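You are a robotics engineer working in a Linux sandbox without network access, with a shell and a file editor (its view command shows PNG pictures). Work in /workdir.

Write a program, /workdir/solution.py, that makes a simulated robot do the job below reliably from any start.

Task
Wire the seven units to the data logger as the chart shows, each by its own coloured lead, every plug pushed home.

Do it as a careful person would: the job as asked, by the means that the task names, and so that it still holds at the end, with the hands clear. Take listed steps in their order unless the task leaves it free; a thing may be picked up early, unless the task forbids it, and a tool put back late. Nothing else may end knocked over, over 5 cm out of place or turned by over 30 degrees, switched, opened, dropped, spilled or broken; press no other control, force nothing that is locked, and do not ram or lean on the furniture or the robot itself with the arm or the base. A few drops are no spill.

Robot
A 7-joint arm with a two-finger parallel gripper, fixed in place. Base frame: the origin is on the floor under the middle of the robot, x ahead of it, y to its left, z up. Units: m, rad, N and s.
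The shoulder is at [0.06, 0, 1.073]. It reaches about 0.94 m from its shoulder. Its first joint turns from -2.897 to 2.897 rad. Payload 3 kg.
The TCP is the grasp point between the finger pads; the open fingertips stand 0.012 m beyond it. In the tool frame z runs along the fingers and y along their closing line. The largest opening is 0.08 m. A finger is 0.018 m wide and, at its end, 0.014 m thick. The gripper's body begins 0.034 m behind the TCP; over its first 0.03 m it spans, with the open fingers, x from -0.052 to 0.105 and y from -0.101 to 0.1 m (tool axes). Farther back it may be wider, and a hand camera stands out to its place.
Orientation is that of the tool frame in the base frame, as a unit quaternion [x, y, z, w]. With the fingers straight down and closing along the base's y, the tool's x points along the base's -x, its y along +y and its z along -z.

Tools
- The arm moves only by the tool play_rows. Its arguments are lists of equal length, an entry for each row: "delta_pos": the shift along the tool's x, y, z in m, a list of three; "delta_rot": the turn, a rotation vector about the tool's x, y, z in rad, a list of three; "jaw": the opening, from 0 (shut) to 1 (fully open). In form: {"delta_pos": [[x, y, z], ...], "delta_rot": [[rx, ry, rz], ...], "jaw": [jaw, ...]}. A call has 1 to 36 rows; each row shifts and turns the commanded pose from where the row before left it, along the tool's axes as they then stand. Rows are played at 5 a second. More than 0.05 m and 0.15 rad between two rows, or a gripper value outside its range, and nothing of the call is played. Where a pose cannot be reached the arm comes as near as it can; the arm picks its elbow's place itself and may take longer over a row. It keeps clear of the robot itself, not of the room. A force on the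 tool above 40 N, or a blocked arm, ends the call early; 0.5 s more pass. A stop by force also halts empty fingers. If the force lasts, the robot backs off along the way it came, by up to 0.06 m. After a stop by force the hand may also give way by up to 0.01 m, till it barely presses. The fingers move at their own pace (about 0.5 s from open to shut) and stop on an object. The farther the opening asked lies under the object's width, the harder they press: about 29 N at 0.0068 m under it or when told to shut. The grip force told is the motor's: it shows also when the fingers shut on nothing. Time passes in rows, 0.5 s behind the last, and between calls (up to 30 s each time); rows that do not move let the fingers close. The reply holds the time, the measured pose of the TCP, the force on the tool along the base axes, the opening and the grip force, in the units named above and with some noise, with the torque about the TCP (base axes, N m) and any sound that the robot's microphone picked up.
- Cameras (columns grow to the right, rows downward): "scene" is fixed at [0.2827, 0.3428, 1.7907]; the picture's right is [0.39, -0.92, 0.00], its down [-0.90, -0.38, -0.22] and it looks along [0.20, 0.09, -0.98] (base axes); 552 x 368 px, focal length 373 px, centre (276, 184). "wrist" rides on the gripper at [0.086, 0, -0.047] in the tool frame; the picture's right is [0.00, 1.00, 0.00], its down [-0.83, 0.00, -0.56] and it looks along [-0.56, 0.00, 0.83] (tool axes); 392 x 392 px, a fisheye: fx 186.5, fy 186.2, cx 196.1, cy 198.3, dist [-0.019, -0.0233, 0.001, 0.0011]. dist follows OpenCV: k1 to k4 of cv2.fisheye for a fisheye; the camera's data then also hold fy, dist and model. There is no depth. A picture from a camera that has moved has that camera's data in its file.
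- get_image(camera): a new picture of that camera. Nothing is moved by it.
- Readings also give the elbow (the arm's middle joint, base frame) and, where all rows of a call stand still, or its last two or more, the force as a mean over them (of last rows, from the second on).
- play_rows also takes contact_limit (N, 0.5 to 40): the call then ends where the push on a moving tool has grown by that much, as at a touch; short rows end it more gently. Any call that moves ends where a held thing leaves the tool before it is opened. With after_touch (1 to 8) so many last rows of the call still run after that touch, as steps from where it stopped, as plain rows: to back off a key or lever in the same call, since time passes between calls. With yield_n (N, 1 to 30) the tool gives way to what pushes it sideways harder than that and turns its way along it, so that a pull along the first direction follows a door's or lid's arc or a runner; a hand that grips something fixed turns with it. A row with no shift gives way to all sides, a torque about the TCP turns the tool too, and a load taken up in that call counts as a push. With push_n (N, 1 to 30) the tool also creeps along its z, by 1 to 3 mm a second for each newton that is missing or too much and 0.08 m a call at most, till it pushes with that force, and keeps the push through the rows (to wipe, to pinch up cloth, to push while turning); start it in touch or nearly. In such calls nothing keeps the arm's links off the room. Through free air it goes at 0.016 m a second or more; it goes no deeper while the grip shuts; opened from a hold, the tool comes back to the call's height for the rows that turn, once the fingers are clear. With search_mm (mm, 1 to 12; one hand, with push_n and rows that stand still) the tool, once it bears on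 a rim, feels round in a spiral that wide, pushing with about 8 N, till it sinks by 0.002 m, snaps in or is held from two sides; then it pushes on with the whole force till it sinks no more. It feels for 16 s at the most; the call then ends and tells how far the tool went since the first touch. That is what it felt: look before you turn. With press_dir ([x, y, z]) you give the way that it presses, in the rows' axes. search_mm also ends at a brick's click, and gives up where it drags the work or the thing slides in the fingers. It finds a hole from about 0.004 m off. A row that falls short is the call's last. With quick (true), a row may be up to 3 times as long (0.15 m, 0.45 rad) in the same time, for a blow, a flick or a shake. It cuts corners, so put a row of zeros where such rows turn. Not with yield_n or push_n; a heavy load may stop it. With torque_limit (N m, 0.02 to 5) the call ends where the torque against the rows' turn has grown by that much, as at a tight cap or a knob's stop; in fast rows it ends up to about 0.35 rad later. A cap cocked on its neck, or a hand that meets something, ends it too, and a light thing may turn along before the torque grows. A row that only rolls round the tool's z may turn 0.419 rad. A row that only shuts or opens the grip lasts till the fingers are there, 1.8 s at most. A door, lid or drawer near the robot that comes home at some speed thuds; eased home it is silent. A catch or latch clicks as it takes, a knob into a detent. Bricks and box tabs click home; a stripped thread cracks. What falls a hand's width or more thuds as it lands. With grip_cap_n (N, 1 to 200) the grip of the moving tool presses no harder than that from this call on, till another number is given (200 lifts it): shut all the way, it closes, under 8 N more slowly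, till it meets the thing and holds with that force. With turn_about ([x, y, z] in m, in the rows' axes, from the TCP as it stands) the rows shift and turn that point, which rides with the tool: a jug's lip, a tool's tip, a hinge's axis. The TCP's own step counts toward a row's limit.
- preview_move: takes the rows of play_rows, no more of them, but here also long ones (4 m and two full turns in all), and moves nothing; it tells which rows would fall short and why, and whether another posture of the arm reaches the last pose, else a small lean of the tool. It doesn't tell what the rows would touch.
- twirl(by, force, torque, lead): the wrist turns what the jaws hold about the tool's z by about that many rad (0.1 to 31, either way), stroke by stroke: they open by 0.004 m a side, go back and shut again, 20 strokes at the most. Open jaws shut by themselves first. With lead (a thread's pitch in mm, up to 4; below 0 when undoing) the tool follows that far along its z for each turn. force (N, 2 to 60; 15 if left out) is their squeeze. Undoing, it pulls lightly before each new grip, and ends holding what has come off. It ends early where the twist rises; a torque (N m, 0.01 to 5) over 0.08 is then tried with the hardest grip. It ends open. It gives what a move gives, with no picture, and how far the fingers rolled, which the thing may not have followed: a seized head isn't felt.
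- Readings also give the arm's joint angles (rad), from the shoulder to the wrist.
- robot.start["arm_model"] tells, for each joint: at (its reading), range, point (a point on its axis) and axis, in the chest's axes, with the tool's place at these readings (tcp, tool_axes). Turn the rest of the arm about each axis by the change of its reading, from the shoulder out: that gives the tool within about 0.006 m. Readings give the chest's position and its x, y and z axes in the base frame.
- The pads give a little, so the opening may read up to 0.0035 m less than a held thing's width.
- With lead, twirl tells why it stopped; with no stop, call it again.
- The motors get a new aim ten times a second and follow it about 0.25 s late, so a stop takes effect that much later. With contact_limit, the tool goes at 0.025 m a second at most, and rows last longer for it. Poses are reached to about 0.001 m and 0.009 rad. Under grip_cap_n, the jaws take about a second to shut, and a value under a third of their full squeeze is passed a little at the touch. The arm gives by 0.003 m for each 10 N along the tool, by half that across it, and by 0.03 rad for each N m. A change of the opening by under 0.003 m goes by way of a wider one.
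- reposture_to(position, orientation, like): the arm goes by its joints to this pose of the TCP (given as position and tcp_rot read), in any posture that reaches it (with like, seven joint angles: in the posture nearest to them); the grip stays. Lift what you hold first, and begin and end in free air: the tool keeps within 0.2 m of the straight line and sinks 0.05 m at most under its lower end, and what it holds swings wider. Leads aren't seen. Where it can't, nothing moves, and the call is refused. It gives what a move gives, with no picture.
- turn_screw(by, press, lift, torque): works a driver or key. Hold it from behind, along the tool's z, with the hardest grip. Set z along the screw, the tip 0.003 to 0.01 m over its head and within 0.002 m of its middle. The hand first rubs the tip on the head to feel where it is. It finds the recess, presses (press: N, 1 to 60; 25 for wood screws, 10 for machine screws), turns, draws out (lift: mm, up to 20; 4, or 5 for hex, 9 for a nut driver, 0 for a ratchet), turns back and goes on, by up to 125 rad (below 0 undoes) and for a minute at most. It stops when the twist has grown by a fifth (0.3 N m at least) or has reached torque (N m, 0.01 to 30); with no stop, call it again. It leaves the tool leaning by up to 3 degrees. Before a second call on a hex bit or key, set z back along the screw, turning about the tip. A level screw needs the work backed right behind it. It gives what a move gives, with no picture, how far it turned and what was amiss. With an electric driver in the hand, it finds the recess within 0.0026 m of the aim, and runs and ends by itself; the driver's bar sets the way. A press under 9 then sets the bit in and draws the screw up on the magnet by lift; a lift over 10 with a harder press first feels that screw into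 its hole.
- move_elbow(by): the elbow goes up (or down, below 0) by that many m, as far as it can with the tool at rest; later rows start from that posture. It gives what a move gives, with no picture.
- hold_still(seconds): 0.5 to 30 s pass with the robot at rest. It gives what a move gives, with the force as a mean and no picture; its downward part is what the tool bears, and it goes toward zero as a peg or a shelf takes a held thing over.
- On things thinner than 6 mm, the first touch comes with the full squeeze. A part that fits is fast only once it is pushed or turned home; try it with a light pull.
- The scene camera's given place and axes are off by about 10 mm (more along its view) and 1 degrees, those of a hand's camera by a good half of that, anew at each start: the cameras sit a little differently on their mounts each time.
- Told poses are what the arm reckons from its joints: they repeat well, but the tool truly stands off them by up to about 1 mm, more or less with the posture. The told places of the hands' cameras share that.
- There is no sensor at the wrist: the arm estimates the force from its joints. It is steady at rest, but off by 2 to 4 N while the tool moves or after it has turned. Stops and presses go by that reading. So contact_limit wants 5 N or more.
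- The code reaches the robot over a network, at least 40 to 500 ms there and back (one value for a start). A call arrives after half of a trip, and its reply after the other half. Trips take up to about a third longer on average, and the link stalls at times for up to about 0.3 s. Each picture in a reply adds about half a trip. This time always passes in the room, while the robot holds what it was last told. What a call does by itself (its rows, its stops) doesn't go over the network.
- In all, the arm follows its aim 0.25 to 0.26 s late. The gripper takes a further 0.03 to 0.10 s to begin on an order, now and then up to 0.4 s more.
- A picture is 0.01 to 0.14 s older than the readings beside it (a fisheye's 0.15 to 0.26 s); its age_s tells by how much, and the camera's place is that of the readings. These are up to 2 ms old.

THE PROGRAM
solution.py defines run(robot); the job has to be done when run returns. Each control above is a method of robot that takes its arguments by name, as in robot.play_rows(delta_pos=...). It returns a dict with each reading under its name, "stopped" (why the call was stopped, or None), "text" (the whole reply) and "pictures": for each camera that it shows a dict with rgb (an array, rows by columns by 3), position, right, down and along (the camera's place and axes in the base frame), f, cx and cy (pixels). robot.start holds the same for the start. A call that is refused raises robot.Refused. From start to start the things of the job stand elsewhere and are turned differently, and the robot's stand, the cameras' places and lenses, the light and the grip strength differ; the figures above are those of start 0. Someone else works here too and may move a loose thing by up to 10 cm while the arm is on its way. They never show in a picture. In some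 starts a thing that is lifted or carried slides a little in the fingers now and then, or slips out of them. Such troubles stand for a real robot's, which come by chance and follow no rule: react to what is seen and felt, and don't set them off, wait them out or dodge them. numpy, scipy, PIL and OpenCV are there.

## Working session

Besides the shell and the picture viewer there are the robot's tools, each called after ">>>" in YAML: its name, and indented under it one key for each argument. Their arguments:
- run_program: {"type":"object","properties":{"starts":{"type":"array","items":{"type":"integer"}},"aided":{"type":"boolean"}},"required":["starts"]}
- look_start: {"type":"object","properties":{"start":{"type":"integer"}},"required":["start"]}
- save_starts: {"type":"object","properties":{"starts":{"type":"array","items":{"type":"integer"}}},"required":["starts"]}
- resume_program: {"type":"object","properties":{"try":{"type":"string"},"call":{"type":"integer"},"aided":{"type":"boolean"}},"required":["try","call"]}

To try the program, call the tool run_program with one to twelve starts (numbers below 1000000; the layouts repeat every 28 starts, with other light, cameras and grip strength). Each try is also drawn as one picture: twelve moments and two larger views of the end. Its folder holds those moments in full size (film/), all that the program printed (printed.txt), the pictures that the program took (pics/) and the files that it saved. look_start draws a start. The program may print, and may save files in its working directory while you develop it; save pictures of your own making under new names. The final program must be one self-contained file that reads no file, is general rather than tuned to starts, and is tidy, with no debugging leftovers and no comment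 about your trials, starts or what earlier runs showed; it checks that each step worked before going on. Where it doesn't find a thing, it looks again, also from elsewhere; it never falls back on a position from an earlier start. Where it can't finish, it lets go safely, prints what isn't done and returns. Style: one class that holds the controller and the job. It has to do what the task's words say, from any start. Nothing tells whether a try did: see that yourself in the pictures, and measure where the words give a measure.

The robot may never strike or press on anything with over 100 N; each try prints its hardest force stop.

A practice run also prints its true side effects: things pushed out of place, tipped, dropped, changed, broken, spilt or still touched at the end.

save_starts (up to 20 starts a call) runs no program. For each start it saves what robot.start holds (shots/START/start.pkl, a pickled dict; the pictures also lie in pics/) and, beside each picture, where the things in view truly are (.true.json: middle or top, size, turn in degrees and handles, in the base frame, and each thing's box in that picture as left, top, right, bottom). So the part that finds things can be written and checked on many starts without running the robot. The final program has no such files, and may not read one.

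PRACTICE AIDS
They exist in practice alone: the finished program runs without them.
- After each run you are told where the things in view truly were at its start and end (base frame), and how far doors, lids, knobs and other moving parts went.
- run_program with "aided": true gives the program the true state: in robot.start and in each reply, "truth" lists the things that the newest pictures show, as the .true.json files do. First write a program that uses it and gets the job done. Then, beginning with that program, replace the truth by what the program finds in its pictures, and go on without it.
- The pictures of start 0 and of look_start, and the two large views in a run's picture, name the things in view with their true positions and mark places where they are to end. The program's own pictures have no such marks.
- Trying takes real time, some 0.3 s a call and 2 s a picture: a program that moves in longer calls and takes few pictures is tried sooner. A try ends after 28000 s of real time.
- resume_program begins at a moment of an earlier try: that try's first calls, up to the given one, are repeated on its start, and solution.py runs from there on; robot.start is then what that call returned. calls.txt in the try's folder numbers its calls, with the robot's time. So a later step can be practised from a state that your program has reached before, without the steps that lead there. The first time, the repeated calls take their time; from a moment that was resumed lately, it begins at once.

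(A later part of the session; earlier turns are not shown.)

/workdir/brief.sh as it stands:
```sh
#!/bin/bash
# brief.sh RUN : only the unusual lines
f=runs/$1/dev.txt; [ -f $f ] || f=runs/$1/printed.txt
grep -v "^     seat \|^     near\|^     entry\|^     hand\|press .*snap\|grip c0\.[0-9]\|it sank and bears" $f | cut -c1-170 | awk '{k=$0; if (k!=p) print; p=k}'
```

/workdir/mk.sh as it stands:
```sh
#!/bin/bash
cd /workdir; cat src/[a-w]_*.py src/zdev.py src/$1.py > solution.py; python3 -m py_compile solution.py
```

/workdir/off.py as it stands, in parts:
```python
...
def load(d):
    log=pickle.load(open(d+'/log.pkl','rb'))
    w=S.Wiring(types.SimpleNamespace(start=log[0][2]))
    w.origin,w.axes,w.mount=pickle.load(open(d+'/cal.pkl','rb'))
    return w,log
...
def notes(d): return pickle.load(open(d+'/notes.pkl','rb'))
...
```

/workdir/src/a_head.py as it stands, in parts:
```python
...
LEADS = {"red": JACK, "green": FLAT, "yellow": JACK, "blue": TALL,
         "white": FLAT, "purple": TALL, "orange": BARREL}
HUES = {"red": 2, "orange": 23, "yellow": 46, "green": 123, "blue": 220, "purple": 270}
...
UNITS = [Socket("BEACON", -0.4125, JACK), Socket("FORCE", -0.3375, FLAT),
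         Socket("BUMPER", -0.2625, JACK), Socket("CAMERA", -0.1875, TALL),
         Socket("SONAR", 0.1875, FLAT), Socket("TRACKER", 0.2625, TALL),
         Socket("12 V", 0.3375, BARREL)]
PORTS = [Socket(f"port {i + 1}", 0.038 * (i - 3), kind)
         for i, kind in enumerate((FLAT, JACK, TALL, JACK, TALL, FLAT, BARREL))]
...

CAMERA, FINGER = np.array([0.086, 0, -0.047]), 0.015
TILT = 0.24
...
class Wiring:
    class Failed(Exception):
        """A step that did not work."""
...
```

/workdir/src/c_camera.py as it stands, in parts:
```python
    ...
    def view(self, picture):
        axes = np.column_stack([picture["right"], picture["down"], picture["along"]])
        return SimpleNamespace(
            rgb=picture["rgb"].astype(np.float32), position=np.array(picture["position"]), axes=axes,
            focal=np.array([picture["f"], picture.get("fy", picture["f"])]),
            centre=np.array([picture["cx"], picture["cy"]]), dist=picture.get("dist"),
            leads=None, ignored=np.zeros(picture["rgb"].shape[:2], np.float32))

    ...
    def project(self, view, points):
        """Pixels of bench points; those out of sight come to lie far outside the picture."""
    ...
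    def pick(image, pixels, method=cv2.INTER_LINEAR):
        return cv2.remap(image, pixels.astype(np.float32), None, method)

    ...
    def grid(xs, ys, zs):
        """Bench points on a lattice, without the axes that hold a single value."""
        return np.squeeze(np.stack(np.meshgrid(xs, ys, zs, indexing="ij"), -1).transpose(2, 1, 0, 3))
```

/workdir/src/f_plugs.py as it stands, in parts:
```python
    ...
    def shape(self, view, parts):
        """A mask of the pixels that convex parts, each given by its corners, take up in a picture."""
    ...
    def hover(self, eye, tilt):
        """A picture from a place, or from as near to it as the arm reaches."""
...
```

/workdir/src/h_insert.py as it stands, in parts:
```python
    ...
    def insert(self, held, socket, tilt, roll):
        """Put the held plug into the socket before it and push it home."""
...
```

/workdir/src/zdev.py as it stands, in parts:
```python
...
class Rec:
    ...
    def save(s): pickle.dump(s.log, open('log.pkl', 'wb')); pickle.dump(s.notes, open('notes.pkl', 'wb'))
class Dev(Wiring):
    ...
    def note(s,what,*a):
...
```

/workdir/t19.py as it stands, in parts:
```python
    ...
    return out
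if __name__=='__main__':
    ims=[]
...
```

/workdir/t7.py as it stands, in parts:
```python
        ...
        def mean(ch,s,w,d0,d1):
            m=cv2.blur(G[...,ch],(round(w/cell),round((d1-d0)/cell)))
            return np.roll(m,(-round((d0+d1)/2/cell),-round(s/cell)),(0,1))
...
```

View /workdir/v/a.png

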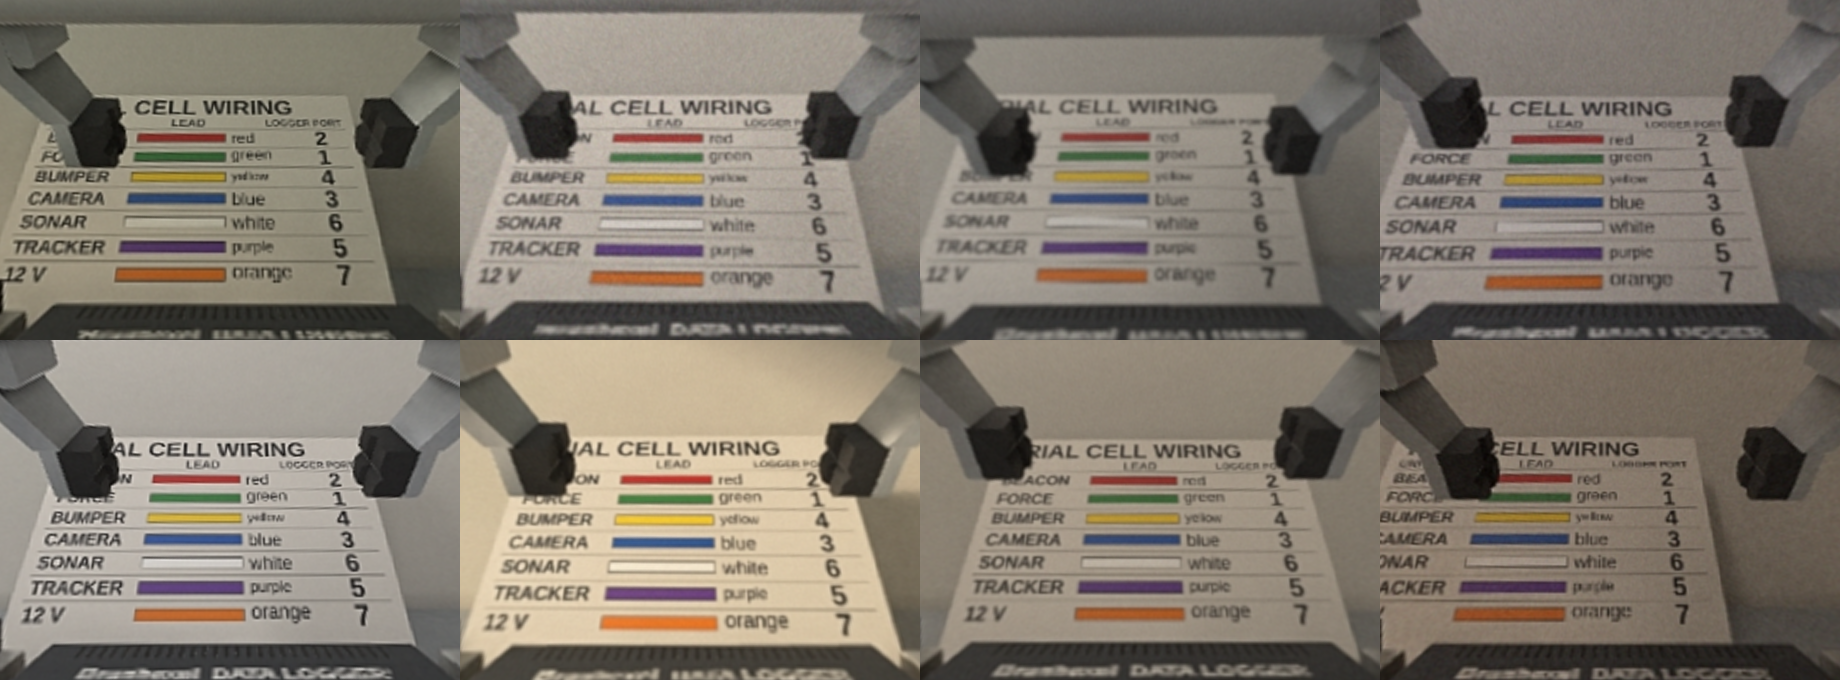

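```bash
cd /workdir && cp -r src src_012 && cat > src/e_chart.py <<'EOF'

    # ---------------------------------------------------------------- reading the chart

    @staticmethod
    def lettering(word, stretch):
        """A word in ink, as high as the chart's print and with a margin."""
        sheet = cv2.putText(np.zeros((120, 600), np.uint8), word, (20, 90), cv2.FONT_HERSHEY_SIMPLEX, 2.5, 255, 10)
        left, top, width, height = cv2.boundingRect(sheet)
        ink = cv2.resize(sheet[top:top + height, left:left + width], None,
                         fx=stretch * PRINT / height, fy=PRINT / height, interpolation=cv2.INTER_AREA)
        return cv2.GaussianBlur(np.pad(ink, ((3, 3), (9, 9))).astype(np.float32), (0, 0), 1.6)

    def likeness(self, ink, word):
        return max(cv2.matchTemplate(ink, self.lettering(word, stretch), cv2.TM_CCOEFF_NORMED).max()
                   for stretch in np.arange(0.85, 1.35, 0.04))

    @staticmethod
    def colour_bars(sheet):
        """The ends of each coloured bar on a picture of the chart, from the top down."""
        hue, depth, _ = cv2.split(cv2.cvtColor(sheet / np.median(sheet[40:160, 150:350], (0, 1)), cv2.COLOR_RGB2HSV))
        nearest = np.argmin([np.abs((hue - own + 180) % 360 - 180) for own in HUES.values()], 0)
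        bars = []
        for i, colour in enumerate(HUES):
            mask = cv2.morphologyEx(np.uint8((nearest == i) & (depth > 0.3)), cv2.MORPH_OPEN, np.ones((5, 41)))
            _, labels, stats, _ = cv2.connectedComponentsWithStats(mask)
            sizes = stats[:, cv2.CC_STAT_AREA] * (stats[:, cv2.CC_STAT_HEIGHT] < 30)
            if sizes.any():
                rows, columns = np.nonzero(labels == sizes.argmax())
                ends = columns.mean() + np.array([-1, 1]) * np.sqrt(3) * columns.std()
                bars.append((rows.mean(), colour, np.column_stack([ends, np.polyval(np.polyfit(columns, rows, 1), ends)])))
        return [bar[1:] for bar in sorted(bars, key=lambda bar: bar[0])]

    def chart_in(self, view):
        """The unit and the port of each lead as a picture of the chart gives them, or None."""
        board = self.grid(np.arange(-0.25, 0.25, 0.001), 0.0, np.arange(0.27, 0.0, -0.001))
        board[..., 1] = CHART_FOOT + CHART_LEAN * board[..., 2]
        sheet = self.pick(view.rgb, self.project(view, board), cv2.INTER_CUBIC).clip(1, 255)
        bars, best = self.colour_bars(sheet), (-np.inf, None)
        for gap in range(len(LEADS) if len(bars) == len(HUES) else 0):
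            colours = [colour for colour, _ in bars]
            colours.insert(gap, "white")
            ends = np.array([[x, PITCH * (row + 1)] for row in range(len(LEADS)) if row != gap for x in BAR], float)
            seen = np.vstack([bar for _, bar in bars])
            warp = cv2.findHomography(seen, ends)[0]
            if warp is None or np.abs(cv2.perspectiveTransform(seen[None], warp) - ends)[..., 1].max() > 4:
                continue
            page = cv2.warpPerspective(sheet.max(2), warp, (640, 8 * PITCH), flags=cv2.INTER_CUBIC)
            ink = 1 - page / (cv2.morphologyEx(page, cv2.MORPH_CLOSE, np.ones((25, 25))) + 1)
            lines = [ink[PITCH * row + PITCH // 2:PITCH * (row + 1) + PITCH // 2] for row in range(len(LEADS))]
            self.note("page", ink)
            columns, scores = [], []
            for sockets, column in ((UNITS, NAME_COLUMN), (PORTS, PORT_COLUMN)):
                table = np.array([[self.likeness(line[:, column], socket.name.replace("port ", ""))
                                   - 9 * (socket.kind != LEADS[colour]) for socket in sockets]
                                  for line, colour in zip(lines, colours)])
                rows, picks = linear_sum_assignment(-table)
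                columns.append([sockets[i] for i in picks])
                scores += list(table[rows, picks])
                self.note("table", table)
            best = max(best, (min(scores), dict(zip(colours, zip(*columns)))), key=lambda reading: reading[0])
        return best[1] if best[0] > 0.45 else None

    def read_chart(self):
        """Read the chart from several places, until two readings agree."""
        readings = []
        for eye, tilt in CHART_VIEWS:
            chart = self.chart_in(self.hover(eye, tilt))
            if chart and chart in readings:
                self.chart = chart
                return
            readings.append(chart)
        raise self.Failed("the chart could not be read")
EOF
python3 - <<'EOF'
import re
p='/workdir/src/a_head.py'; s=open(p).read()
s=s.replace('''CAMERA, FINGER =''','''# The chart: where its board stands, and its layout in pixels once it is set straight.
CHART_FOOT, CHART_LEAN = 0.16, 0.45
PITCH, PRINT, BAR = 40, 21, (240, 390)
NAME_COLUMN, PORT_COLUMN = slice(20, 236), slice(500, 610)
CHART_VIEWS = [((0, -0.03, 0.27), 0.8), ((0.03, -0.01, 0.26), 0.9), ((-0.04, -0.01, 0.26), 0.9),
               ((0, -0.08, 0.25), 0.8), ((0.06, -0.05, 0.28), 0.8), ((-0.07, -0.05, 0.28), 0.8)]

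CAMERA, FINGER =''')
open(p,'w').write(s)
EOF
./mk.sh x2 && cat > t21.py <<'EOF'
from off import *
ims=[]
for s in ('012_start2','012_start3','012_start4','012_start17','012_start5','012_start6','011_start0','011_start8','012_start1'):
    w,log=load(f'runs/{s}')
    g=[w.view(r['pictures']['wrist']) for n,k,r in log if n=='get_image'][-2:]
    N=[]; w.note=lambda *a:N.append(a)
    t=time.time(); c=w.chart_in(g[1])
    print(s,c==w.chart,round(time.time()-t,1),len(N))
    for a in N:
        if a[0]=='page': ims.append(a[1]*400)
        else:
            T=a[1]; r,k=S.linear_sum_assignment(-T); T2=T.copy(); T2[r,k]=-9
            print('   ',T[r,k].round(2),T2.max(1).clip(0).round(2))
while len(ims)%3: ims.append(ims[0]*0)
cv2.imwrite('v/a.png',np.vstack([np.hstack(ims[i:i+3]) for i in range(0,len(ims),3)]).clip(0,255).astype(np.uint8))
EOF
python3 t21.py
```

```text
012_start2 False 0.7 3
    [0.26 0.35 0.52 0.9  0.9  0.92 0.86] [0.25 0.31 0.4  0.56 0.66 0.58 0.  ]
    [0.81 0.9  0.83 0.87 0.83 0.82 0.9 ] [0.68 0.71 0.74 0.72 0.6  0.72 0.  ]
012_start3 False 0.6 3
    [0.43 0.38 0.86 0.87 0.89 0.88 0.87] [0.39 0.46 0.61 0.56 0.6  0.58 0.  ]
    [0.83 0.87 0.81 0.84 0.89 0.84 0.89] [0.76 0.76 0.74 0.75 0.59 0.76 0.  ]
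012_start4 False 0.6 3
    [0.29 0.3  0.39 0.83 0.83 0.84 0.82] [0.27 0.23 0.4  0.58 0.58 0.63 0.  ]
    [0.79 0.82 0.83 0.81 0.87 0.87 0.88] [0.81 0.79 0.74 0.75 0.58 0.78 0.  ]
012_start17 False 0.5 3
    [0.39 0.37 0.56 0.66 0.63 0.57 0.49] [0.37 0.46 0.51 0.56 0.5  0.59 0.  ]
    [0.83 0.86 0.84 0.87 0.88 0.85 0.91] [0.76 0.75 0.76 0.75 0.59 0.77 0.  ]
012_start5 False 0.5 3
    [0.46 0.27 0.88 0.88 0.89 0.89 0.88] [0.38 0.36 0.56 0.49 0.58 0.5  0.  ]
    [0.81 0.87 0.79 0.8  0.87 0.88 0.9 ] [0.73 0.73 0.72 0.67 0.55 0.78 0.  ]
012_start6 True 0.7 3
    [0.62 0.53 0.89 0.9  0.9  0.9  0.89] [0.43 0.45 0.61 0.55 0.63 0.58 0.  ]
    [0.82 0.88 0.83 0.85 0.86 0.87 0.9 ] [0.72 0.79 0.74 0.74 0.59 0.78 0.  ]
011_start0 True 0.7 3
    [0.6  0.87 0.88 0.9  0.91 0.91 0.9 ] [0.47 0.65 0.59 0.58 0.64 0.61 0.  ]
    [0.81 0.87 0.85 0.84 0.89 0.85 0.9 ] [0.75 0.78 0.75 0.72 0.55 0.76 0.  ]
011_start8 False 0.7 3
    [0.17 0.23 0.34 0.12 0.29 0.45 0.32] [0.17 0.27 0.28 0.29 0.23 0.13 0.  ]
    [0.76 0.9  0.79 0.84 0.85 0.86 0.9 ] [0.75 0.75 0.73 0.71 0.61 0.76 0.  ]
012_start1 False 0.7 3
    [0.29 0.36 0.34 0.88 0.93 0.9  0.87] [0.31 0.3  0.26 0.52 0.68 0.57 0.  ]
    [0.78 0.87 0.84 0.85 0.86 0.85 0.92] [0.67 0.74 0.76 0.72 0.57 0.78 0.  ]
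```

View /workdir/v/a.png

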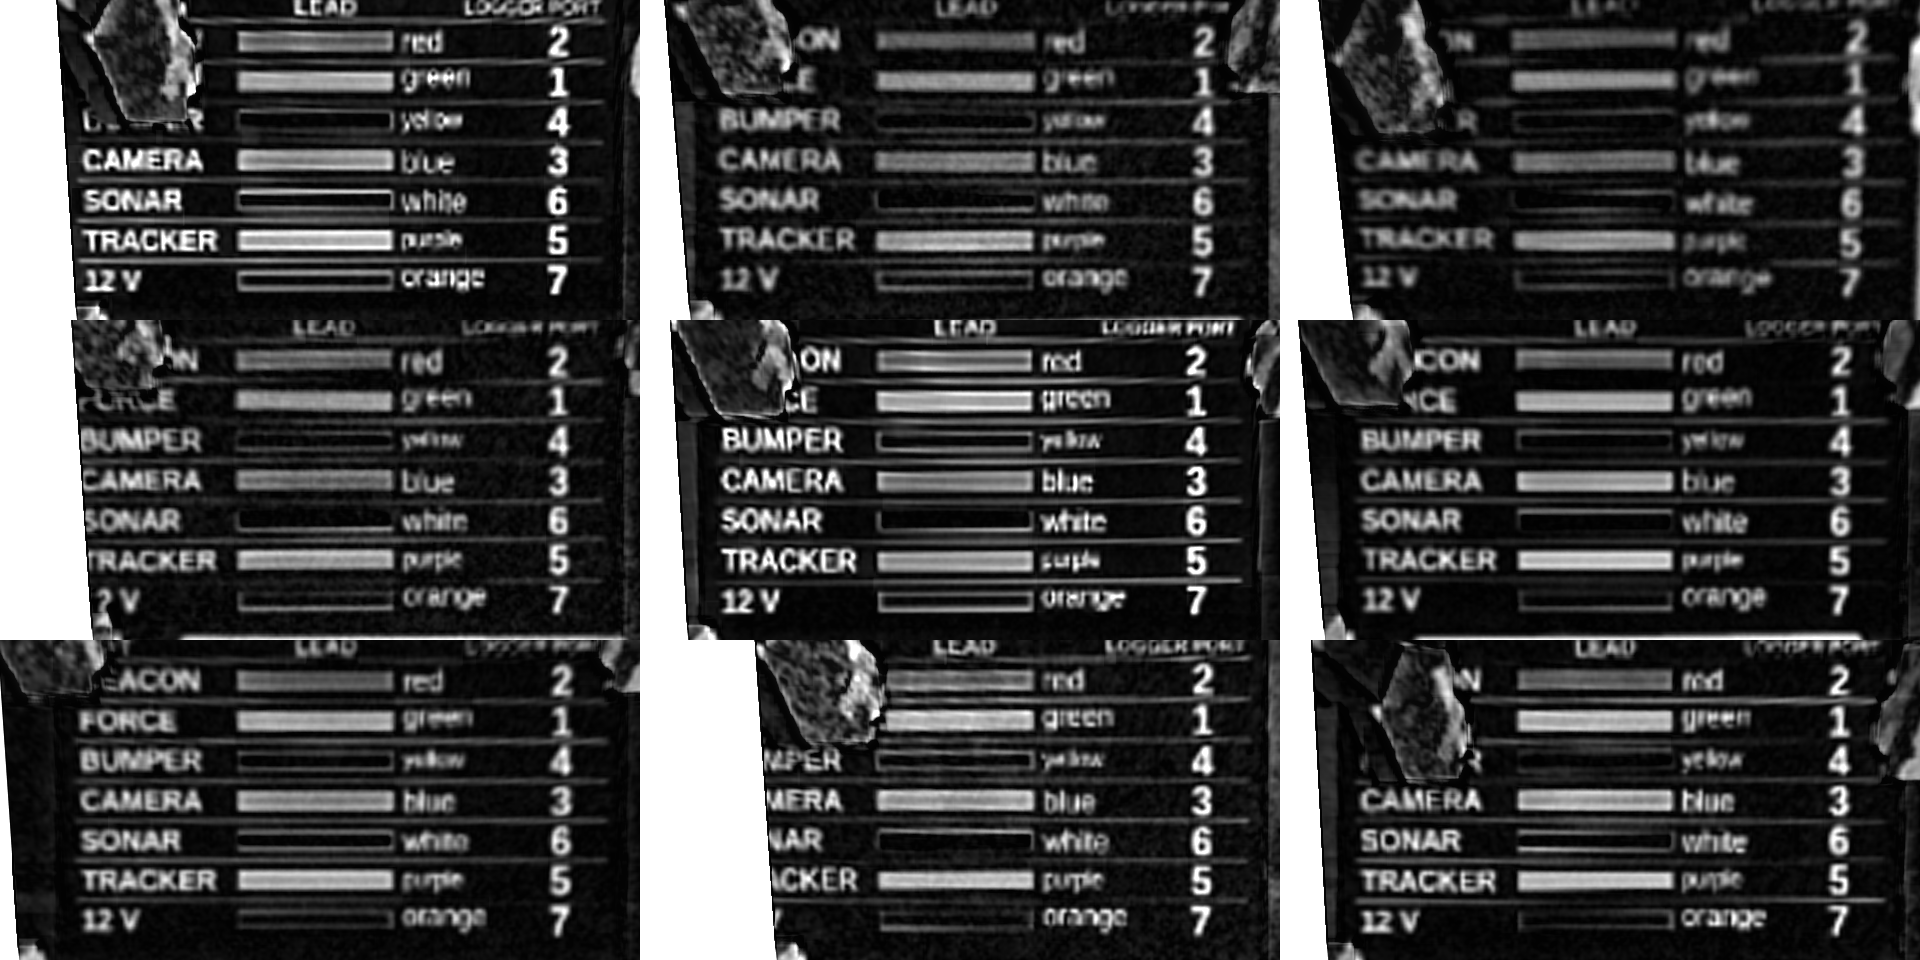

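```bash
cd /workdir && sed -i 's/np.arange(-0.25, 0.25, 0.001), 0.0, np.arange(0.27, 0.0, -0.001)/np.arange(-0.33, 0.27, 0.001), 0.0, np.arange(0.27, 0.0, -0.001)/; s/sheet\[40:160, 150:350\]/sheet[40:160, 230:430]/' src/e_chart.py && for s in 1 2 3 4 17; do echo "== $s"; ./brief.sh 012_start$s | grep -v "^frame\|^order" | head -32; done
```

```text
== 1
the sockets are not where the devices seemed to stand
[34] t=61 purple->port 5 at [37.2, -33.2] -28 m0.88 grip c1.2 h-2 d3 hold c1.0 h-28 d48
[53] t=93 purple->port 5 at [42.0, -30.1] 25 m0.93 grip c1.2 h-1 d2 hold c1.0 h27 d48
     search [0.5, 1.4, 0.1] snap [-0.8, -2.3, -2.0]
[135] t=217 orange->12 V at [351.9, -51.0] -33 m0.91 grip c1.3 h-8 d2 hold c1.2 h-19 d26
[194] t=314 blue->CAMERA at [-186.4, -70.9] -15 m0.94 grip c6.8 h-15 d6 sh RUN20 hold c4.0 h-29 d26 sh
[194] t=314 blue->port 3 at [-165.2, -63.5] -13 m0.94 grip c11.6 h-13 d6 sh RUN50 hold c1.2 h-4 d68
   DRAW [194] t=314 blue [-165.2, -63.5] c1.2 h-4 d68  to [-135.2, -90.0]
     search [0.3, -0.0, -0.1] snap [1.1, -0.3, -1.6]
[264] t=430 green->FORCE at [-392.5, -59.1] 44 m0.94 grip c1.8 h18 d1 hold c1.3 h44 d80
[283] t=460 red->port 2 at [-225.4, -100.4] 14 m0.72 grip c7.2 h5 d6 sh RUN50 hold c1.3 h17 d76
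no free red plug was seen
FILLED 13 t 632.1
== 2
[66] t=96 red->BEACON at [-265.1, -151.0] 9 m0.95 grip c1.0 h9 d2 sh hold c1.3 h12 d76
[123] t=188 yellow->port 4 at [2.2, -75.3] -46 m0.92 grip c1.2 h-20 d3 hold c1.2 h-32 d28
[142] t=217 purple->port 5 at [90.5, -101.6] 24 m0.95 grip c4.2 h33 d6 sh RUN50 hold c1.2 h19 d68
[161] t=245 purple->port 5 at [90.2, -101.2] 32 m0.88 grip c4.3 h32 d6 RUN50 hold c1.1 h35 d60
   DRAW [161] t=245 purple [90.2, -101.2] c1.1 h35 d60  to [130.2, -100.0]
[231] t=350 green->FORCE at [-408.4, -71.4] -12 m0.94 grip c2.3 h-12 d6 RUN20 hold c0.8 h-12 d26
[231] t=350 green->port 1 at [-361.7, -81.8] -12 m0.90 grip c4.7 h-12 d3 sh RUN35 hold c0.8 h-12 d28
   DRAW [231] t=350 green [-361.7, -81.8] c0.8 h-12 d28  to [-381.7, -130.0]
[244] t=368 green->FORCE at [-408.5, -71.4] -12 m0.94 grip c2.9 h-12 d6 RUN35 hold c0.8 h-12 d26
     search [0.5, 0.1, 0.1] snap [-0.4, -1.1, 0.6]
[263] t=397 green->FORCE at [-402.9, -71.0] 47 m0.95 grip c18.5 h21 d6 RUN50 hold c1.6 h53 d108
   DRAW [263] t=397 green [-402.9, -71.0] c1.6 h53 d108  to [-302.9, -80.0]
[279] t=420 green->FORCE at [-364.9, -104.7] 54 m0.96 grip c5.0 h37 d6 sh RUN50 hold c1.2 h54 d64
     search [0.4, -2.2, -0.2] snap [2.1, -0.7, -0.4]
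FILLED 14 t 524.0
== 3
     search [0.6, 1.6, -0.4] snap [0.7, -1.0, -1.2]
[107] t=159 red->BEACON at [-241.8, -11.9] -48 m0.91 grip None hold c2.0 h-28 d143
[107] t=159 red->port 2 at [-188.1, -20.3] -43 m0.83 grip None hold c1.6 h-34 d104
   DRAW [107] t=159 red [-241.8, -11.9] c2.0 h-28 d143  to [-221.8, -130.0]
[142] t=214 red->port 2 at [-444.3, -129.4] 80 m0.95 grip c1.2 h55 d2 hold c1.4 h66 d44
     press [0.5, -4.5, 1.1]  [-0.8, -0.3, 0.5]
     regrip [0.2, -0.2, -0.7] snap [1.1, -2.5, -2.3]
[166] t=251 yellow->BUMPER at [-28.3, -105.5] -7 m0.95 grip c2.4 h-7 d3 RUN50 hold c0.9 h-7 d32
[185] t=280 yellow->BUMPER at [-29.9, -103.8] -14 m0.96 grip c5.9 h-14 d3 sh RUN50 hold c1.2 h-6 d64
   DRAW [185] t=280 yellow [-29.9, -103.8] c1.2 h-6 d64  to [-19.9, -160.0]
[296] t=443 orange->port 7 at [260.3, -85.3] 9 m0.95 grip c2.9 h9 d3 RUN50 hold c0.9 h6 d36
[315] t=471 orange->port 7 at [260.4, -86.0] 10 m0.95 grip c3.1 h10 d6 RUN35 hold c0.9 h10 d36
FILLED 14 t 514.1
== 4
     search [-0.2, 2.5, 1.0] snap [-1.0, -0.6, -0.2]
[123] t=179 white->SONAR at [184.7, -49.5] 47 m0.98 grip None hold c2.3 h18 d26
   DRAW [123] t=179 white [184.7, -49.5] c2.3 h18 d26  to [184.7, -90.0]
something lies in the way of the fingers at the white lead
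[134] t=192 white->SONAR at [185.0, -48.2] 46 m0.98 grip None hold c2.6 h-19 d136
   DRAW [134] t=192 white [185.0, -48.2] c2.6 h-19 d136  to [185.0, -90.0]
[150] t=215 white->SONAR at [279.4, -110.8] -41 m0.98 grip c8.1 h-41 d6 sh RUN50 hold c5.3 h-27 d26 sh
     search [0.3, -6.0, 0.5] snap [0.4, -2.3, -1.5]
[228] t=330 green->FORCE at [-418.9, -44.9] 45 m0.93 grip None hold c1.7 h33 d80
   DRAW [228] t=330 green [-418.9, -44.9] c1.7 h33 d80  to [-388.9, -80.0]
[263] t=381 orange->port 7 at [258.6, -91.9] -35 m0.91 grip c12.2 h-27 d3 hold c4.7 h-35 d191
[291] t=415 orange->port 7 at [253.1, -73.3] -39 m0.89 grip c19.4 h-22 d6 sh RUN50 hold c2.2 h41 d158
   DRAW [291] t=415 orange [253.1, -73.3] c2.2 h41 d158  to [293.1, -80.0]
the orange cable no longer lies where it did
[313] t=436 orange->port 7 at [255.5, -75.2] -40 m0.90 grip c32.0 h-22 d2 sh RUN35 hold c2.2 h38 d149
   DRAW [313] t=436 orange [255.5, -75.2] c2.2 h38 d149  to [295.5, -80.0]
[329] t=460 orange->port 7 at [209.7, -167.0] 102 m0.96 grip c2.5 h102 d3 sh RUN35 hold c0.9 h100 d36
the fingers closed to 0.0043 m on the orange plug
[345] t=481 orange->port 7 at [179.7, -172.4] 97 m0.91 grip c2.8 h97 d3 sh RUN35 hold c0.9 h97 d40
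the fingers closed to 0.0022 m on the orange plug
[361] t=502 orange->port 7 at [147.3, -183.8] 102 m0.86 grip c1.7 h93 d2 sh hold c1.0 h96 d48
[378] t=528 red->port 2 at [-242.4, -78.1] -18 m0.88 grip c5.5 h-18 d3 sh RUN50 hold c1.0 h-15 d44
[397] t=556 red->port 2 at [-242.2, -78.2] -19 m0.86 grip c5.2 h-19 d2 sh RUN50 hold c1.0 h-16 d44
   DRAW [397] t=556 red [-242.2, -78.2] c1.0 h-16 d44  to [-292.2, -100.0]
[410] t=573 red->port 2 at [-263.1, -76.2] -13 m0.94 grip c2.7 h-13 d3 RUN35 hold c0.8 h-10 d32
FILLED 14 t 613.8
== 17
[113] t=156 white->port 6 at [156.9, -31.4] 15 m0.96 grip c5.5 h-2 d3 sh RUN50 hold c2.2 h61 d156
[113] t=156 white->SONAR at [191.2, -24.0] -14 m0.96 grip None hold c2.2 h58 d145
   DRAW [113] t=156 white [156.9, -31.4] c2.2 h61 d156  to [196.9, -90.0]
[127] t=179 white->SONAR at [228.0, -140.9] -79 m0.76 grip c4.2 h-79 d2 sh RUN50 hold c1.9 h24 d102
[147] t=206 white->SONAR at [203.7, -137.6] -68 m0.66 grip c3.5 h-68 d3 sh RUN35 hold c1.7 h49 d90
[242] t=346 green->port 1 at [-400.0, -92.6] -15 m0.95 grip c1.4 h-15 d6 RUN20 hold c0.6 h-15 d14
[263] t=377 green->FORCE at [-439.6, -78.3] 56 m0.95 grip None hold c1.8 h59 d132
   DRAW [263] t=377 green [-439.6, -78.3] c1.8 h59 d132  to [-329.6, -80.0]
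[279] t=401 green->FORCE at [-397.3, -104.5] 47 m0.97 grip c3.2 h39 d3 RUN50 hold c0.8 h47 d28
[322] t=464 yellow->port 4 at [-53.1, -99.5] -58 m0.82 grip c3.7 h-32 d3 RUN50 hold c1.2 h-63 d68
FILLED 14 t 506.3
```

```bash
cd /workdir && for s in 5 7; do echo "== $s"; ./brief.sh 012_start$s | grep -v "^frame" | cut -c1-130 | head -62; done
```

```text
== 5
order ('purple', 'yellow', 'white', 'blue', 'red', 'green', 'orange') {('purple', 'white'): 1.4, ('yellow', 'blue'): 0.3, ('yellow
[104] t=154 white->SONAR at [214.8, -121.9] 6 m0.91 grip c3.3 h6 d2 sh RUN50 hold c1.2 h9 d68
     search [1.3, 0.3, -0.5] snap [-1.0, -1.3, -1.2]
[123] t=180 white->SONAR at [219.9, -102.4] 10 m0.94 grip c4.9 h36 d2 hold c2.1 h1 d64
     search [1.1, 0.8, 0.3] snap [-2.1, -0.2, -1.7]
     search [1.6, 0.8, -0.6] snap [-0.8, -1.6, -0.5]
[220] t=322 green->port 1 at [-381.6, -86.3] -4 m0.88 grip c4.2 h-4 d6 sh RUN35 hold c0.8 h-4 d32
     search [2.3, 0.1, 0.8] snap [-1.6, -1.4, 0.7]
[239] t=350 green->port 1 at [-383.0, -67.0] 56 m0.95 grip None hold c2.1 h8 d155
   DRAW [239] t=350 green [-383.0, -67.0] c2.1 h8 d155  to [-293.0, -90.0]
[252] t=371 green->port 1 at [-307.6, -93.8] -26 m0.62 grip c2.4 h-26 d3 hold c1.2 h26 d68
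the fingers closed to 0.0116 m on the green plug
     search [0.8, 1.0, 1.1] snap [0.4, -1.6, 1.9]
[292] t=434 orange->port 7 at [278.0, -149.9] -77 m0.96 grip c4.0 h-77 d6 sh RUN35 hold c2.1 h-65 d156
[292] t=434 orange->12 V at [295.1, -175.3] -93 m0.97 grip c8.2 h-93 d6 sh RUN50 hold c2.3 h-93 d25
     search [-5.5, -0.5, -9.1]  [1.4, -2.4, -0.6]
     press [-5.4, 0.1, -9.8]  [-2.8, -2.8, 1.0]
     regrip [-0.2, 3.2, -4.5]  [-0.7, -1.4, 3.9]
the orange plug did not go home in port 7
[322] t=495 orange->port 7 at [91.9, -68.6] 65 m0.91 grip None hold c0.9 h19 d39
[341] t=526 orange->port 7 at [87.2, -46.9] 106 m0.86 grip None hold c1.1 h17 d48
   DRAW [341] t=526 orange [87.2, -46.9] c1.1 h17 d48  to [147.2, -80.0]
[357] t=545 orange->port 7 at [81.8, -62.0] 109 m0.84 grip None hold c1.2 h23 d49
   DRAW [357] t=545 orange [81.8, -62.0] c1.2 h23 d49  to [21.8, -130.0]
[373] t=566 orange->port 7 at [-16.3, -224.0] 155 m0.97 grip None hold c1.0 h123 d51
   DRAW [373] t=566 orange [-16.3, -224.0] c1.0 h123 d51  to [93.7, -150.0]
the orange cable no longer lies where it did
[380] t=579 orange->port 7 at [-16.1, -224.3] 155 m0.97 grip None hold c1.2 h117 d62
   DRAW [380] t=579 orange [-16.1, -224.3] c1.2 h117 d62  to [93.9, -150.0]
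the orange cable no longer lies where it did
[387] t=590 orange->port 7 at [-16.0, -224.0] 155 m0.98 grip None hold c1.3 h120 d36
   DRAW [387] t=590 orange [-16.0, -224.0] c1.3 h120 d36  to [44.0, -190.0]
     search [-0.5, -8.3, -0.5]  [2.1, -5.2, 1.3]
the orange plug did not find the mouth of port 7
FILLED 14 t 704.4
== 7
order ('yellow', 'purple', 'white', 'blue', 'green', 'red', 'orange') {('yellow', 'red'): 1.2, ('purple', 'white'): 1.7, ('green',
[47] t=75 yellow->port 4 at [11.7, -57.5] -43 m0.89 grip c1.2 h-17 d2 hold c1.0 h-43 d44
[104] t=164 white->port 6 at [78.4, -165.5] -11 m0.90 grip c2.1 h-11 d2 sh RUN20 hold c0.8 h-11 d26
[104] t=164 white->SONAR at [122.8, -175.7] -11 m0.82 grip c1.2 h-20 d3 sh hold c1.0 h-11 d48
[123] t=192 white->port 6 at [63.2, -150.4] 44 m0.95 grip c2.4 h44 d3 sh RUN35 hold c1.8 h44 d26 sh
   [149] HEARD ['heard: pop']
     search [-0.2, 1.6, 0.8] snap [0.5, -0.1, 1.3]
the fingers found no plug in port 5
   [179] HEARD ['heard: pop']
the purple plug has come out of TRACKER
no free green plug was seen
no free red plug was seen
something lies in the way of the fingers at the orange plug
[436] t=413 orange->port 7 at [301.9, -84.0] 21 m0.94 grip c2.2 h21 d0 hold c0.6 h21 d14
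the fingers closed to 0.0000 m on the orange plug
[455] t=430 orange->port 7 at [302.4, -84.5] 21 m0.94 grip c2.2 h21 d0 hold c0.6 h21 d14
[455] t=430 orange->12 V at [344.0, -66.6] 22 m0.93 grip c2.0 h22 d3 hold c0.3 h22 d9
[513] t=502 purple->port 5 at [226.8, -20.5] -50 m0.59 grip None hold None
the purple lead offers no hold
[518] t=508 purple->port 5 at [227.0, -20.1] -51 m0.64 grip None hold None
the purple lead offers no hold
[524] t=513 purple->port 5 at [226.7, -19.4] -59 m0.65 grip None hold None
the purple lead offers no hold
[529] t=519 purple->port 5 at [226.8, -19.5] -50 m0.67 grip None hold None
the purple lead offers no hold
[534] t=524 purple->port 5 at [226.4, -19.7] -50 m0.62 grip None hold None
the purple lead offers no hold
[540] t=529 purple->port 5 at [225.9, -19.0] -59 m0.63 grip None hold None
the purple lead offers no hold
[546] t=533 purple->port 5 at [226.1, -19.0] -59 m0.64 grip None hold None
the purple lead offers no hold
[552] t=538 purple->port 5 at [225.9, -19.2] -58 m0.62 grip None hold None
the purple lead offers no hold
[558] t=542 purple->port 5 at [226.0, -19.2] -59 m0.62 grip None hold None
the purple lead offers no hold
[564] t=547 purple->port 5 at [226.2, -19.1] -58 m0.62 grip None hold None
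the purple lead offers no hold
[597] t=590 green->FORCE at [-418.1, -58.8] 49 m0.93 grip None hold c1.2 h35 d32
   DRAW [597] t=590 green [-418.1, -58.8] c1.2 h35 d32  to [-418.1, -100.0]
[629] t=640 red->port 2 at [-218.1, -125.4] -5 m0.85 grip c3.0 h-5 d2 sh RUN35 hold c0.8 h-8 d32
[648] t=670 red->port 2 at [-217.6, -123.6] -27 m0.79 grip c4.4 h-27 d6 sh RUN50 hold c1.1 h-35 d60
   DRAW [648] t=670 red [-217.6, -123.6] c1.1 h-35 d60  to [-217.6, -190.0]
[661] t=691 red->port 2 at [-192.4, -170.6] -37 m0.95 grip c1.3 h-37 d6 RUN20 hold c0.3 h-37 d9
[699] t=737 purple->port 5 at [225.5, -19.4] -59 m0.58 grip None hold None
the purple lead offers no hold
[704] t=743 purple->port 5 at [226.1, -19.7] -50 m0.63 grip None hold None
the purple lead offers no hold
[709] t=747 purple->port 5 at [226.6, -19.2] -49 m0.61 grip None hold None
the purple lead offers no hold
[715] t=752 purple->port 5 at [226.0, -19.0] -58 m0.56 grip None hold None
the purple lead offers no hold
[721] t=757 purple->port 5 at [226.1, -18.7] -57 m0.58 grip None hold None
the purple lead offers no hold
[727] t=761 purple->port 5 at [225.8, -19.0] -58 m0.60 grip None hold None
the purple lead offers no hold
[733] t=766 purple->port 5 at [225.8, -19.0] -58 m0.59 grip None hold None
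the purple lead offers no hold
[739] t=770 purple->port 5 at [225.9, -19.2] -58 m0.59 grip None hold None
the purple lead offers no hold
[745] t=775 purple->port 5 at [226.0, -19.2] -58 m0.58 grip None hold None
the purple lead offers no hold
[751] t=780 purple->port 5 at [226.5, -18.9] -58 m0.59 grip None hold None
```

```bash
cd /workdir && cat > t22.py <<'EOF'
from off import *
def pano(w,views,sc=0.00115):
    G=w.grid(np.arange(-0.56,0.44,sc),np.arange(0.03,-0.35,-sc),0.005); best=np.full(G.shape[:2],9.);im=np.zeros(G.shape,np.float32)
    for v in views:
        d=np.abs(G[...,0]-w.eye(v)[0][0]); m=d<best; best[m]=d[m]; im[m]=w.pick(v.rgb,w.project(v,G))[m]
    return im[...,::-1].clip(0,255).astype(np.uint8).copy()
if __name__=='__main__':
    ims=[]
    for s in sys.argv[1:]:
        w,log=load('runs/'+s); n=[x[1] for x in notes('runs/'+s) if x[0]=='order'][0]
        vs=[w.view(r['pictures']['wrist']) for k,(nm,kw,r) in enumerate(log[:n+1]) if nm=='get_image'][-3:]
        im=pano(w,vs); cv2.putText(im,s,(5,20),0,0.6,(0,255,255),2); ims.append(im)
    cv2.imwrite('v/a.png',np.vstack([np.hstack(ims[i:i+2]) for i in range(0,len(ims),2)]))
EOF
python3 t22.py 012_start{1,2,3,4,5,6,7,17}
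```

```text
(no output)
```

View /workdir/v/a.png

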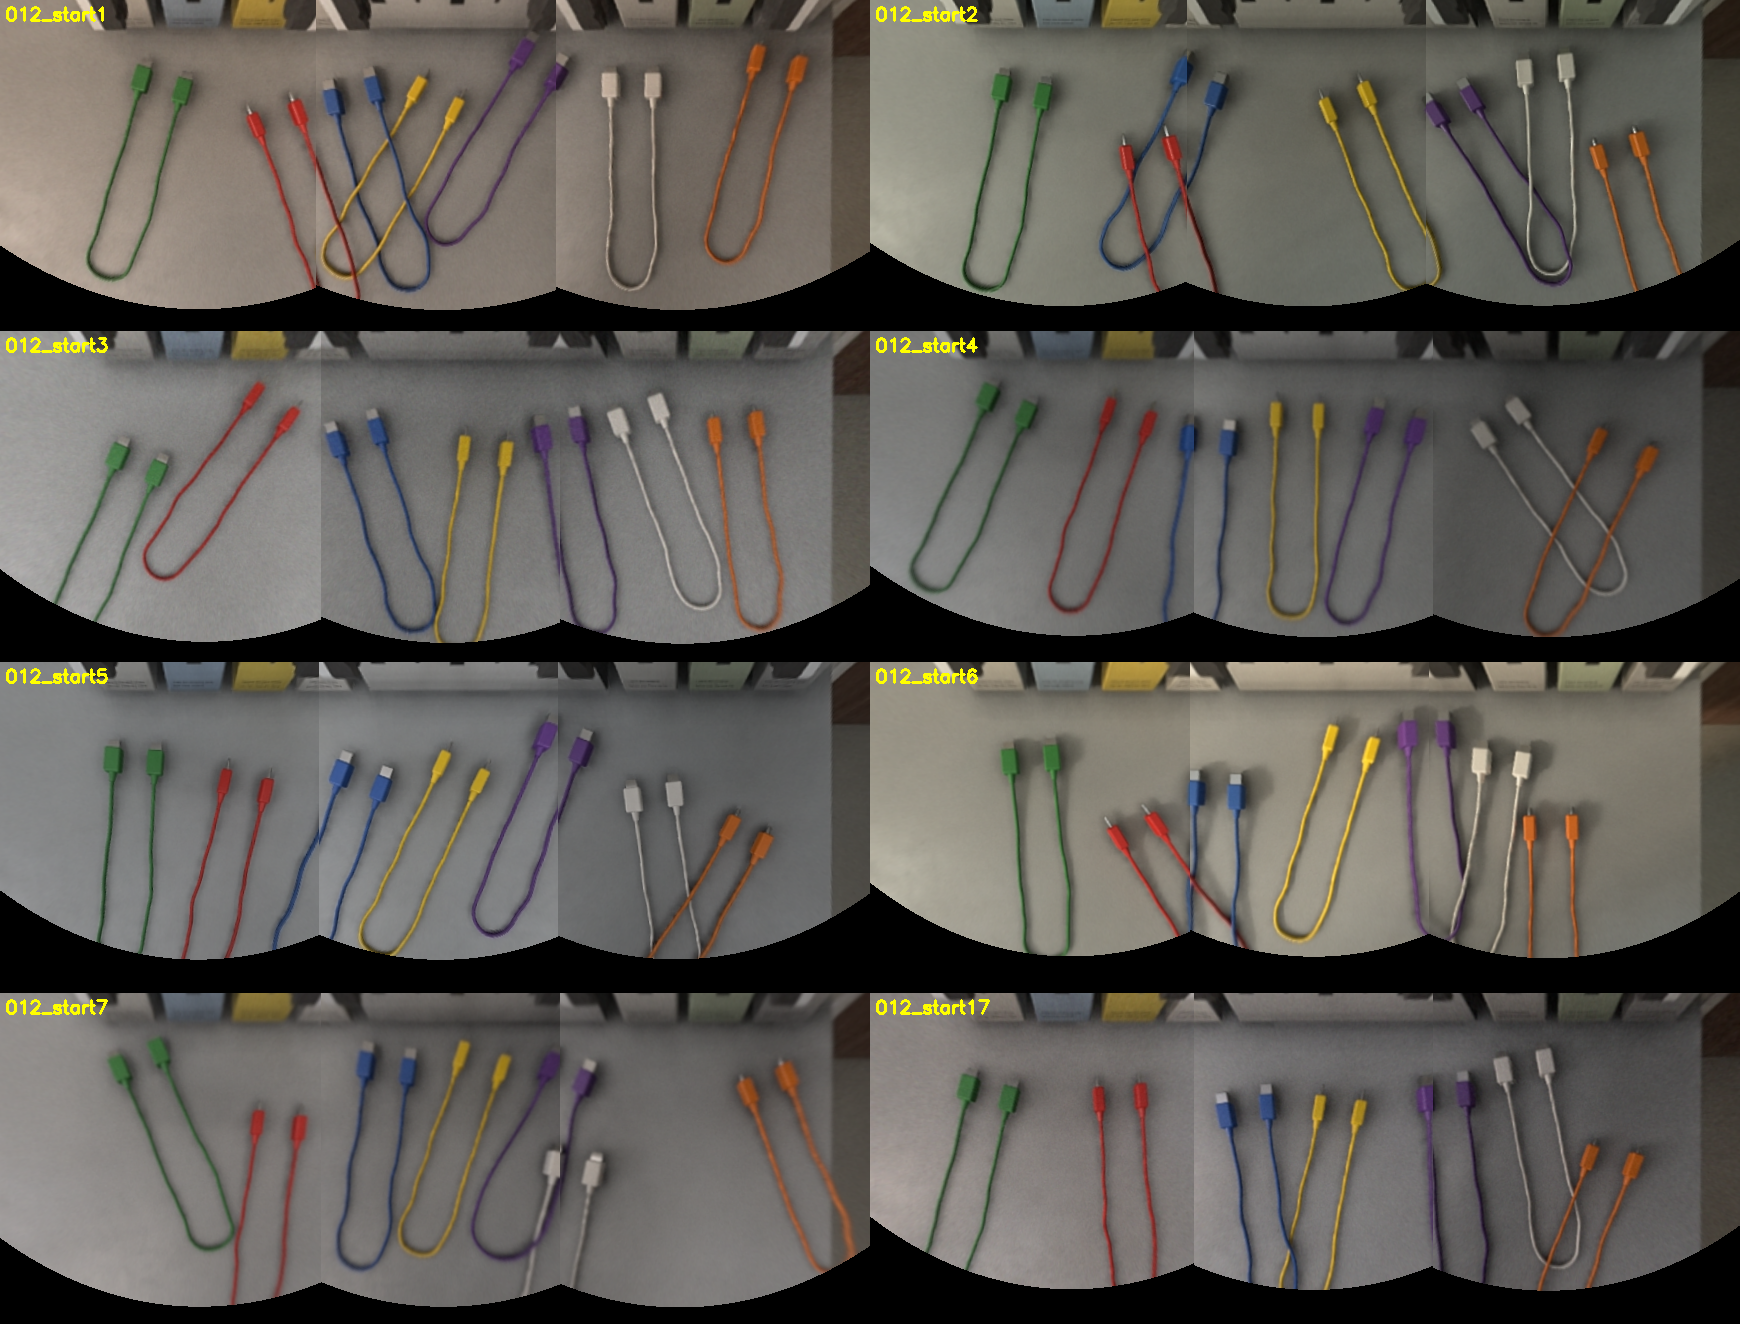

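```bash
cd /workdir && cat src/x3.py; head -c 600 runs/012_start7/calls.txt; sed -n 505,516p runs/012_start7/calls.txt | cut -c1-150; wc -l runs/012_start*/calls.txt
```

```text
def run(robot):
    rec=Rec(robot); w=Dev(rec)
    try:
        w.find_devices(); w.note('found')
        for p in STATIONS: w.look_down(*p)
        tests=[('green',-1,0.15,(0,0),(0,-0.05),0,6),('green',1,0.15,(0,0),(0.04,0),0.5,6),
               ('red',-1,0.15,(0,0),(-0.04,0),0,6),('red',1,0.0,(0,0),(0.03,0),0,6),
               ('blue',-1,0.15,(-0.016,0),(-0.02,-0.04),0,6),('blue',1,0.15,(0,0),(0,-0.05),0,None),
               ('yellow',-1,0.15,(0,0),(-0.03,-0.03),0.6,4),('yellow',1,0.3,(0.014,0),(0.02,-0.04),0,6)]
        for c,side,tilt,off,d,rot,push in tests:
            v,p=w.seek(c,side); print(c,side,tilt,off,d,rot,push,'\n  before',w.true(c))
            top=p.centre+[off[0],off[1],0]; top[2]=LEADS[c].height
            ax=w.hand(0,tilt); tcp=top-ax@[-0.009*(tilt>0),0,0.012]
            w.travel(tcp+0.012*UP,ax,jaw=0)
            w.move((tcp-0.006*UP,None,0.002),contact_limit=5)
            print('  touch',mm(w.place-tcp),w.reply['wrist_force'],w.true(c))
            goal=w.place+[d[0],d[1],0]
            if push: w.move((goal,w.hand(rot,tilt),0.005),push_n=push,press_dir=(-UP@w.turn).tolist())
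            else: w.move((goal-0.002*UP,w.hand(rot,tilt),0.005))
            w.aim=w.measured()
            print('  moved',mm(w.place-tcp),w.reply['wrist_force'],w.reply['stopped'],w.true(c))
            w.move((w.place+0.05*UP,None,0.02)); print('  after',w.true(c))
        for p in STATIONS: w.look_down(*p)
    except Exception: traceback.print_exc(file=__import__('sys').stdout)
    finally: rec.save()
1 5.3 s play_rows
2 5.4 s get_image
3 10.2 s play_rows
4 10.3 s get_image
5 12.7 s play_rows
6 12.9 s get_image
7 15.2 s play_rows
8 15.3 s get_image
9 17.7 s play_rows
10 17.8 s get_image
11 20.4 s play_rows
12 20.5 s get_image
13 22.9 s play_rows
14 23.1 s get_image
15 26.9 s play_rows
16 27.0 s get_image
17 27.6 s preview_move
18 29.6 s play_rows
19 29.9 s get_image
20 31.4 s preview_move
21 33.9 s play_rows
22 34.0 s get_image
23 36.4 s preview_move
24 38.9 s play_rows
25 39.1 s get_image
26 41.0 s preview_move
27 43.2 s play_rows
28 43.3 s get_image
29 46.0 s preview_move
30 48.1 s play_r505 496.5 s play_rows
506 496.6 s get_image
507 497.0 s preview_move
508 497.2 s preview_move
509 499.5 s play_rows
510 499.6 s get_image
511 500.1 s preview_move
512 502.1 s play_rows
513 502.2 s get_image
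514 504.3 s play_rows
515 505.3 s play_rows
516 505.5 s preview_move
  447 runs/012_start1/calls.txt
  361 runs/012_start17/calls.txt
  354 runs/012_start2/calls.txt
  352 runs/012_start3/calls.txt
  447 runs/012_start4/calls.txt
  465 runs/012_start5/calls.txt
  703 runs/012_start6/calls.txt
  773 runs/012_start7/calls.txt
 3902 total
```

```bash
cd /workdir && python3 - <<'EOF'
import pickle, numpy as np
cals=[]
for s,n in ((7,513),(1,440),(4,291)):
    d=f'runs/012_start{s}'; log=pickle.load(open(d+'/log.pkl','rb')); o,a,m=pickle.load(open(d+'/cal.pkl','rb'))
    print(log[n][0],log[n][2].get('time_s'),log[n][2].get('position'))
    cals.append((log[n][2]['time_s'],o.tolist(),a.tolist(),m.tolist()))
open('src/x4.py','w').write('CALS='+repr(cals)+'''
def run(robot):
    rec=Rec(robot); w=Dev(rec)
    try:
        _,o,a,m=min(CALS,key=lambda c:abs(c[0]-robot.start['time_s'])); w.origin,w.axes,w.mount=map(np.array,(o,a,m)); w.note('found')
        for x in (-0.3,-0.05,0.2):
            w.hover([x,-0.125,0.2],-0.25)
            for dx in (-0.05,0.05): w.hover([x+dx,-0.175,0.2],-0.1)
        for eye,tilt in CHART_VIEWS: w.hover(eye,tilt)
    except Exception: traceback.print_exc(file=__import__('sys').stdout)
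    finally: rec.save()
''')
EOF
./mk.sh x4; sed -n 436,447p runs/012_start1/calls.txt
```

```text
get_image None None
436 626.4 s get_image
437 627.0 s preview_move
438 628.8 s play_rows
439 629.0 s get_image
440 629.7 s preview_move
441 629.9 s preview_move
442 632.1 s play_rows
443 632.4 s get_image
444 635.3 s play_rows
445 635.6 s get_image
446 637.3 s play_rows
447 637.5 s get_imageTraceback (most recent call last):
  File "<stdin>", line 6, in <module>
KeyError: 'time_s'
cat: src/x4.py: No such file or directory
```

```bash
cd /workdir && python3 - <<'EOF'
import pickle, numpy as np
cals=[]
for s,n in ((7,512),(1,442),(4,290)):
    d=f'runs/012_start{s}'; log=pickle.load(open(d+'/log.pkl','rb')); o,a,m=pickle.load(open(d+'/cal.pkl','rb'))
    print(log[n][0],log[n][2].get('time_s'),log[n][2].get('position'))
    cals.append((log[n][2]['time_s'],o.tolist(),a.tolist(),m.tolist()))
open('src/x4.py','w').write('CALS='+repr(cals)+'''
def run(robot):
    rec=Rec(robot); w=Dev(rec)
    try:
        _,o,a,m=min(CALS,key=lambda c:abs(c[0]-robot.start['time_s'])); w.origin,w.axes,w.mount=map(np.array,(o,a,m)); w.note('found')
        for x in (-0.3,-0.05,0.2):
            w.hover([x,-0.125,0.2],-0.25)
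            for dx in (-0.05,0.05): w.hover([x+dx,-0.175,0.2],-0.1)
        for eye,tilt in CHART_VIEWS: w.hover(eye,tilt)
    except Exception: traceback.print_exc(file=__import__('sys').stdout)
    finally: rec.save()
''')
EOF
./mk.sh x4
```

```text
play_rows 502.1 [0.8095, 0.1435, 0.8732]
play_rows 632.1 [0.8303, 0.2838, 0.8833]
play_rows 415.1 [0.7618, 0.1251, 0.8746]
```

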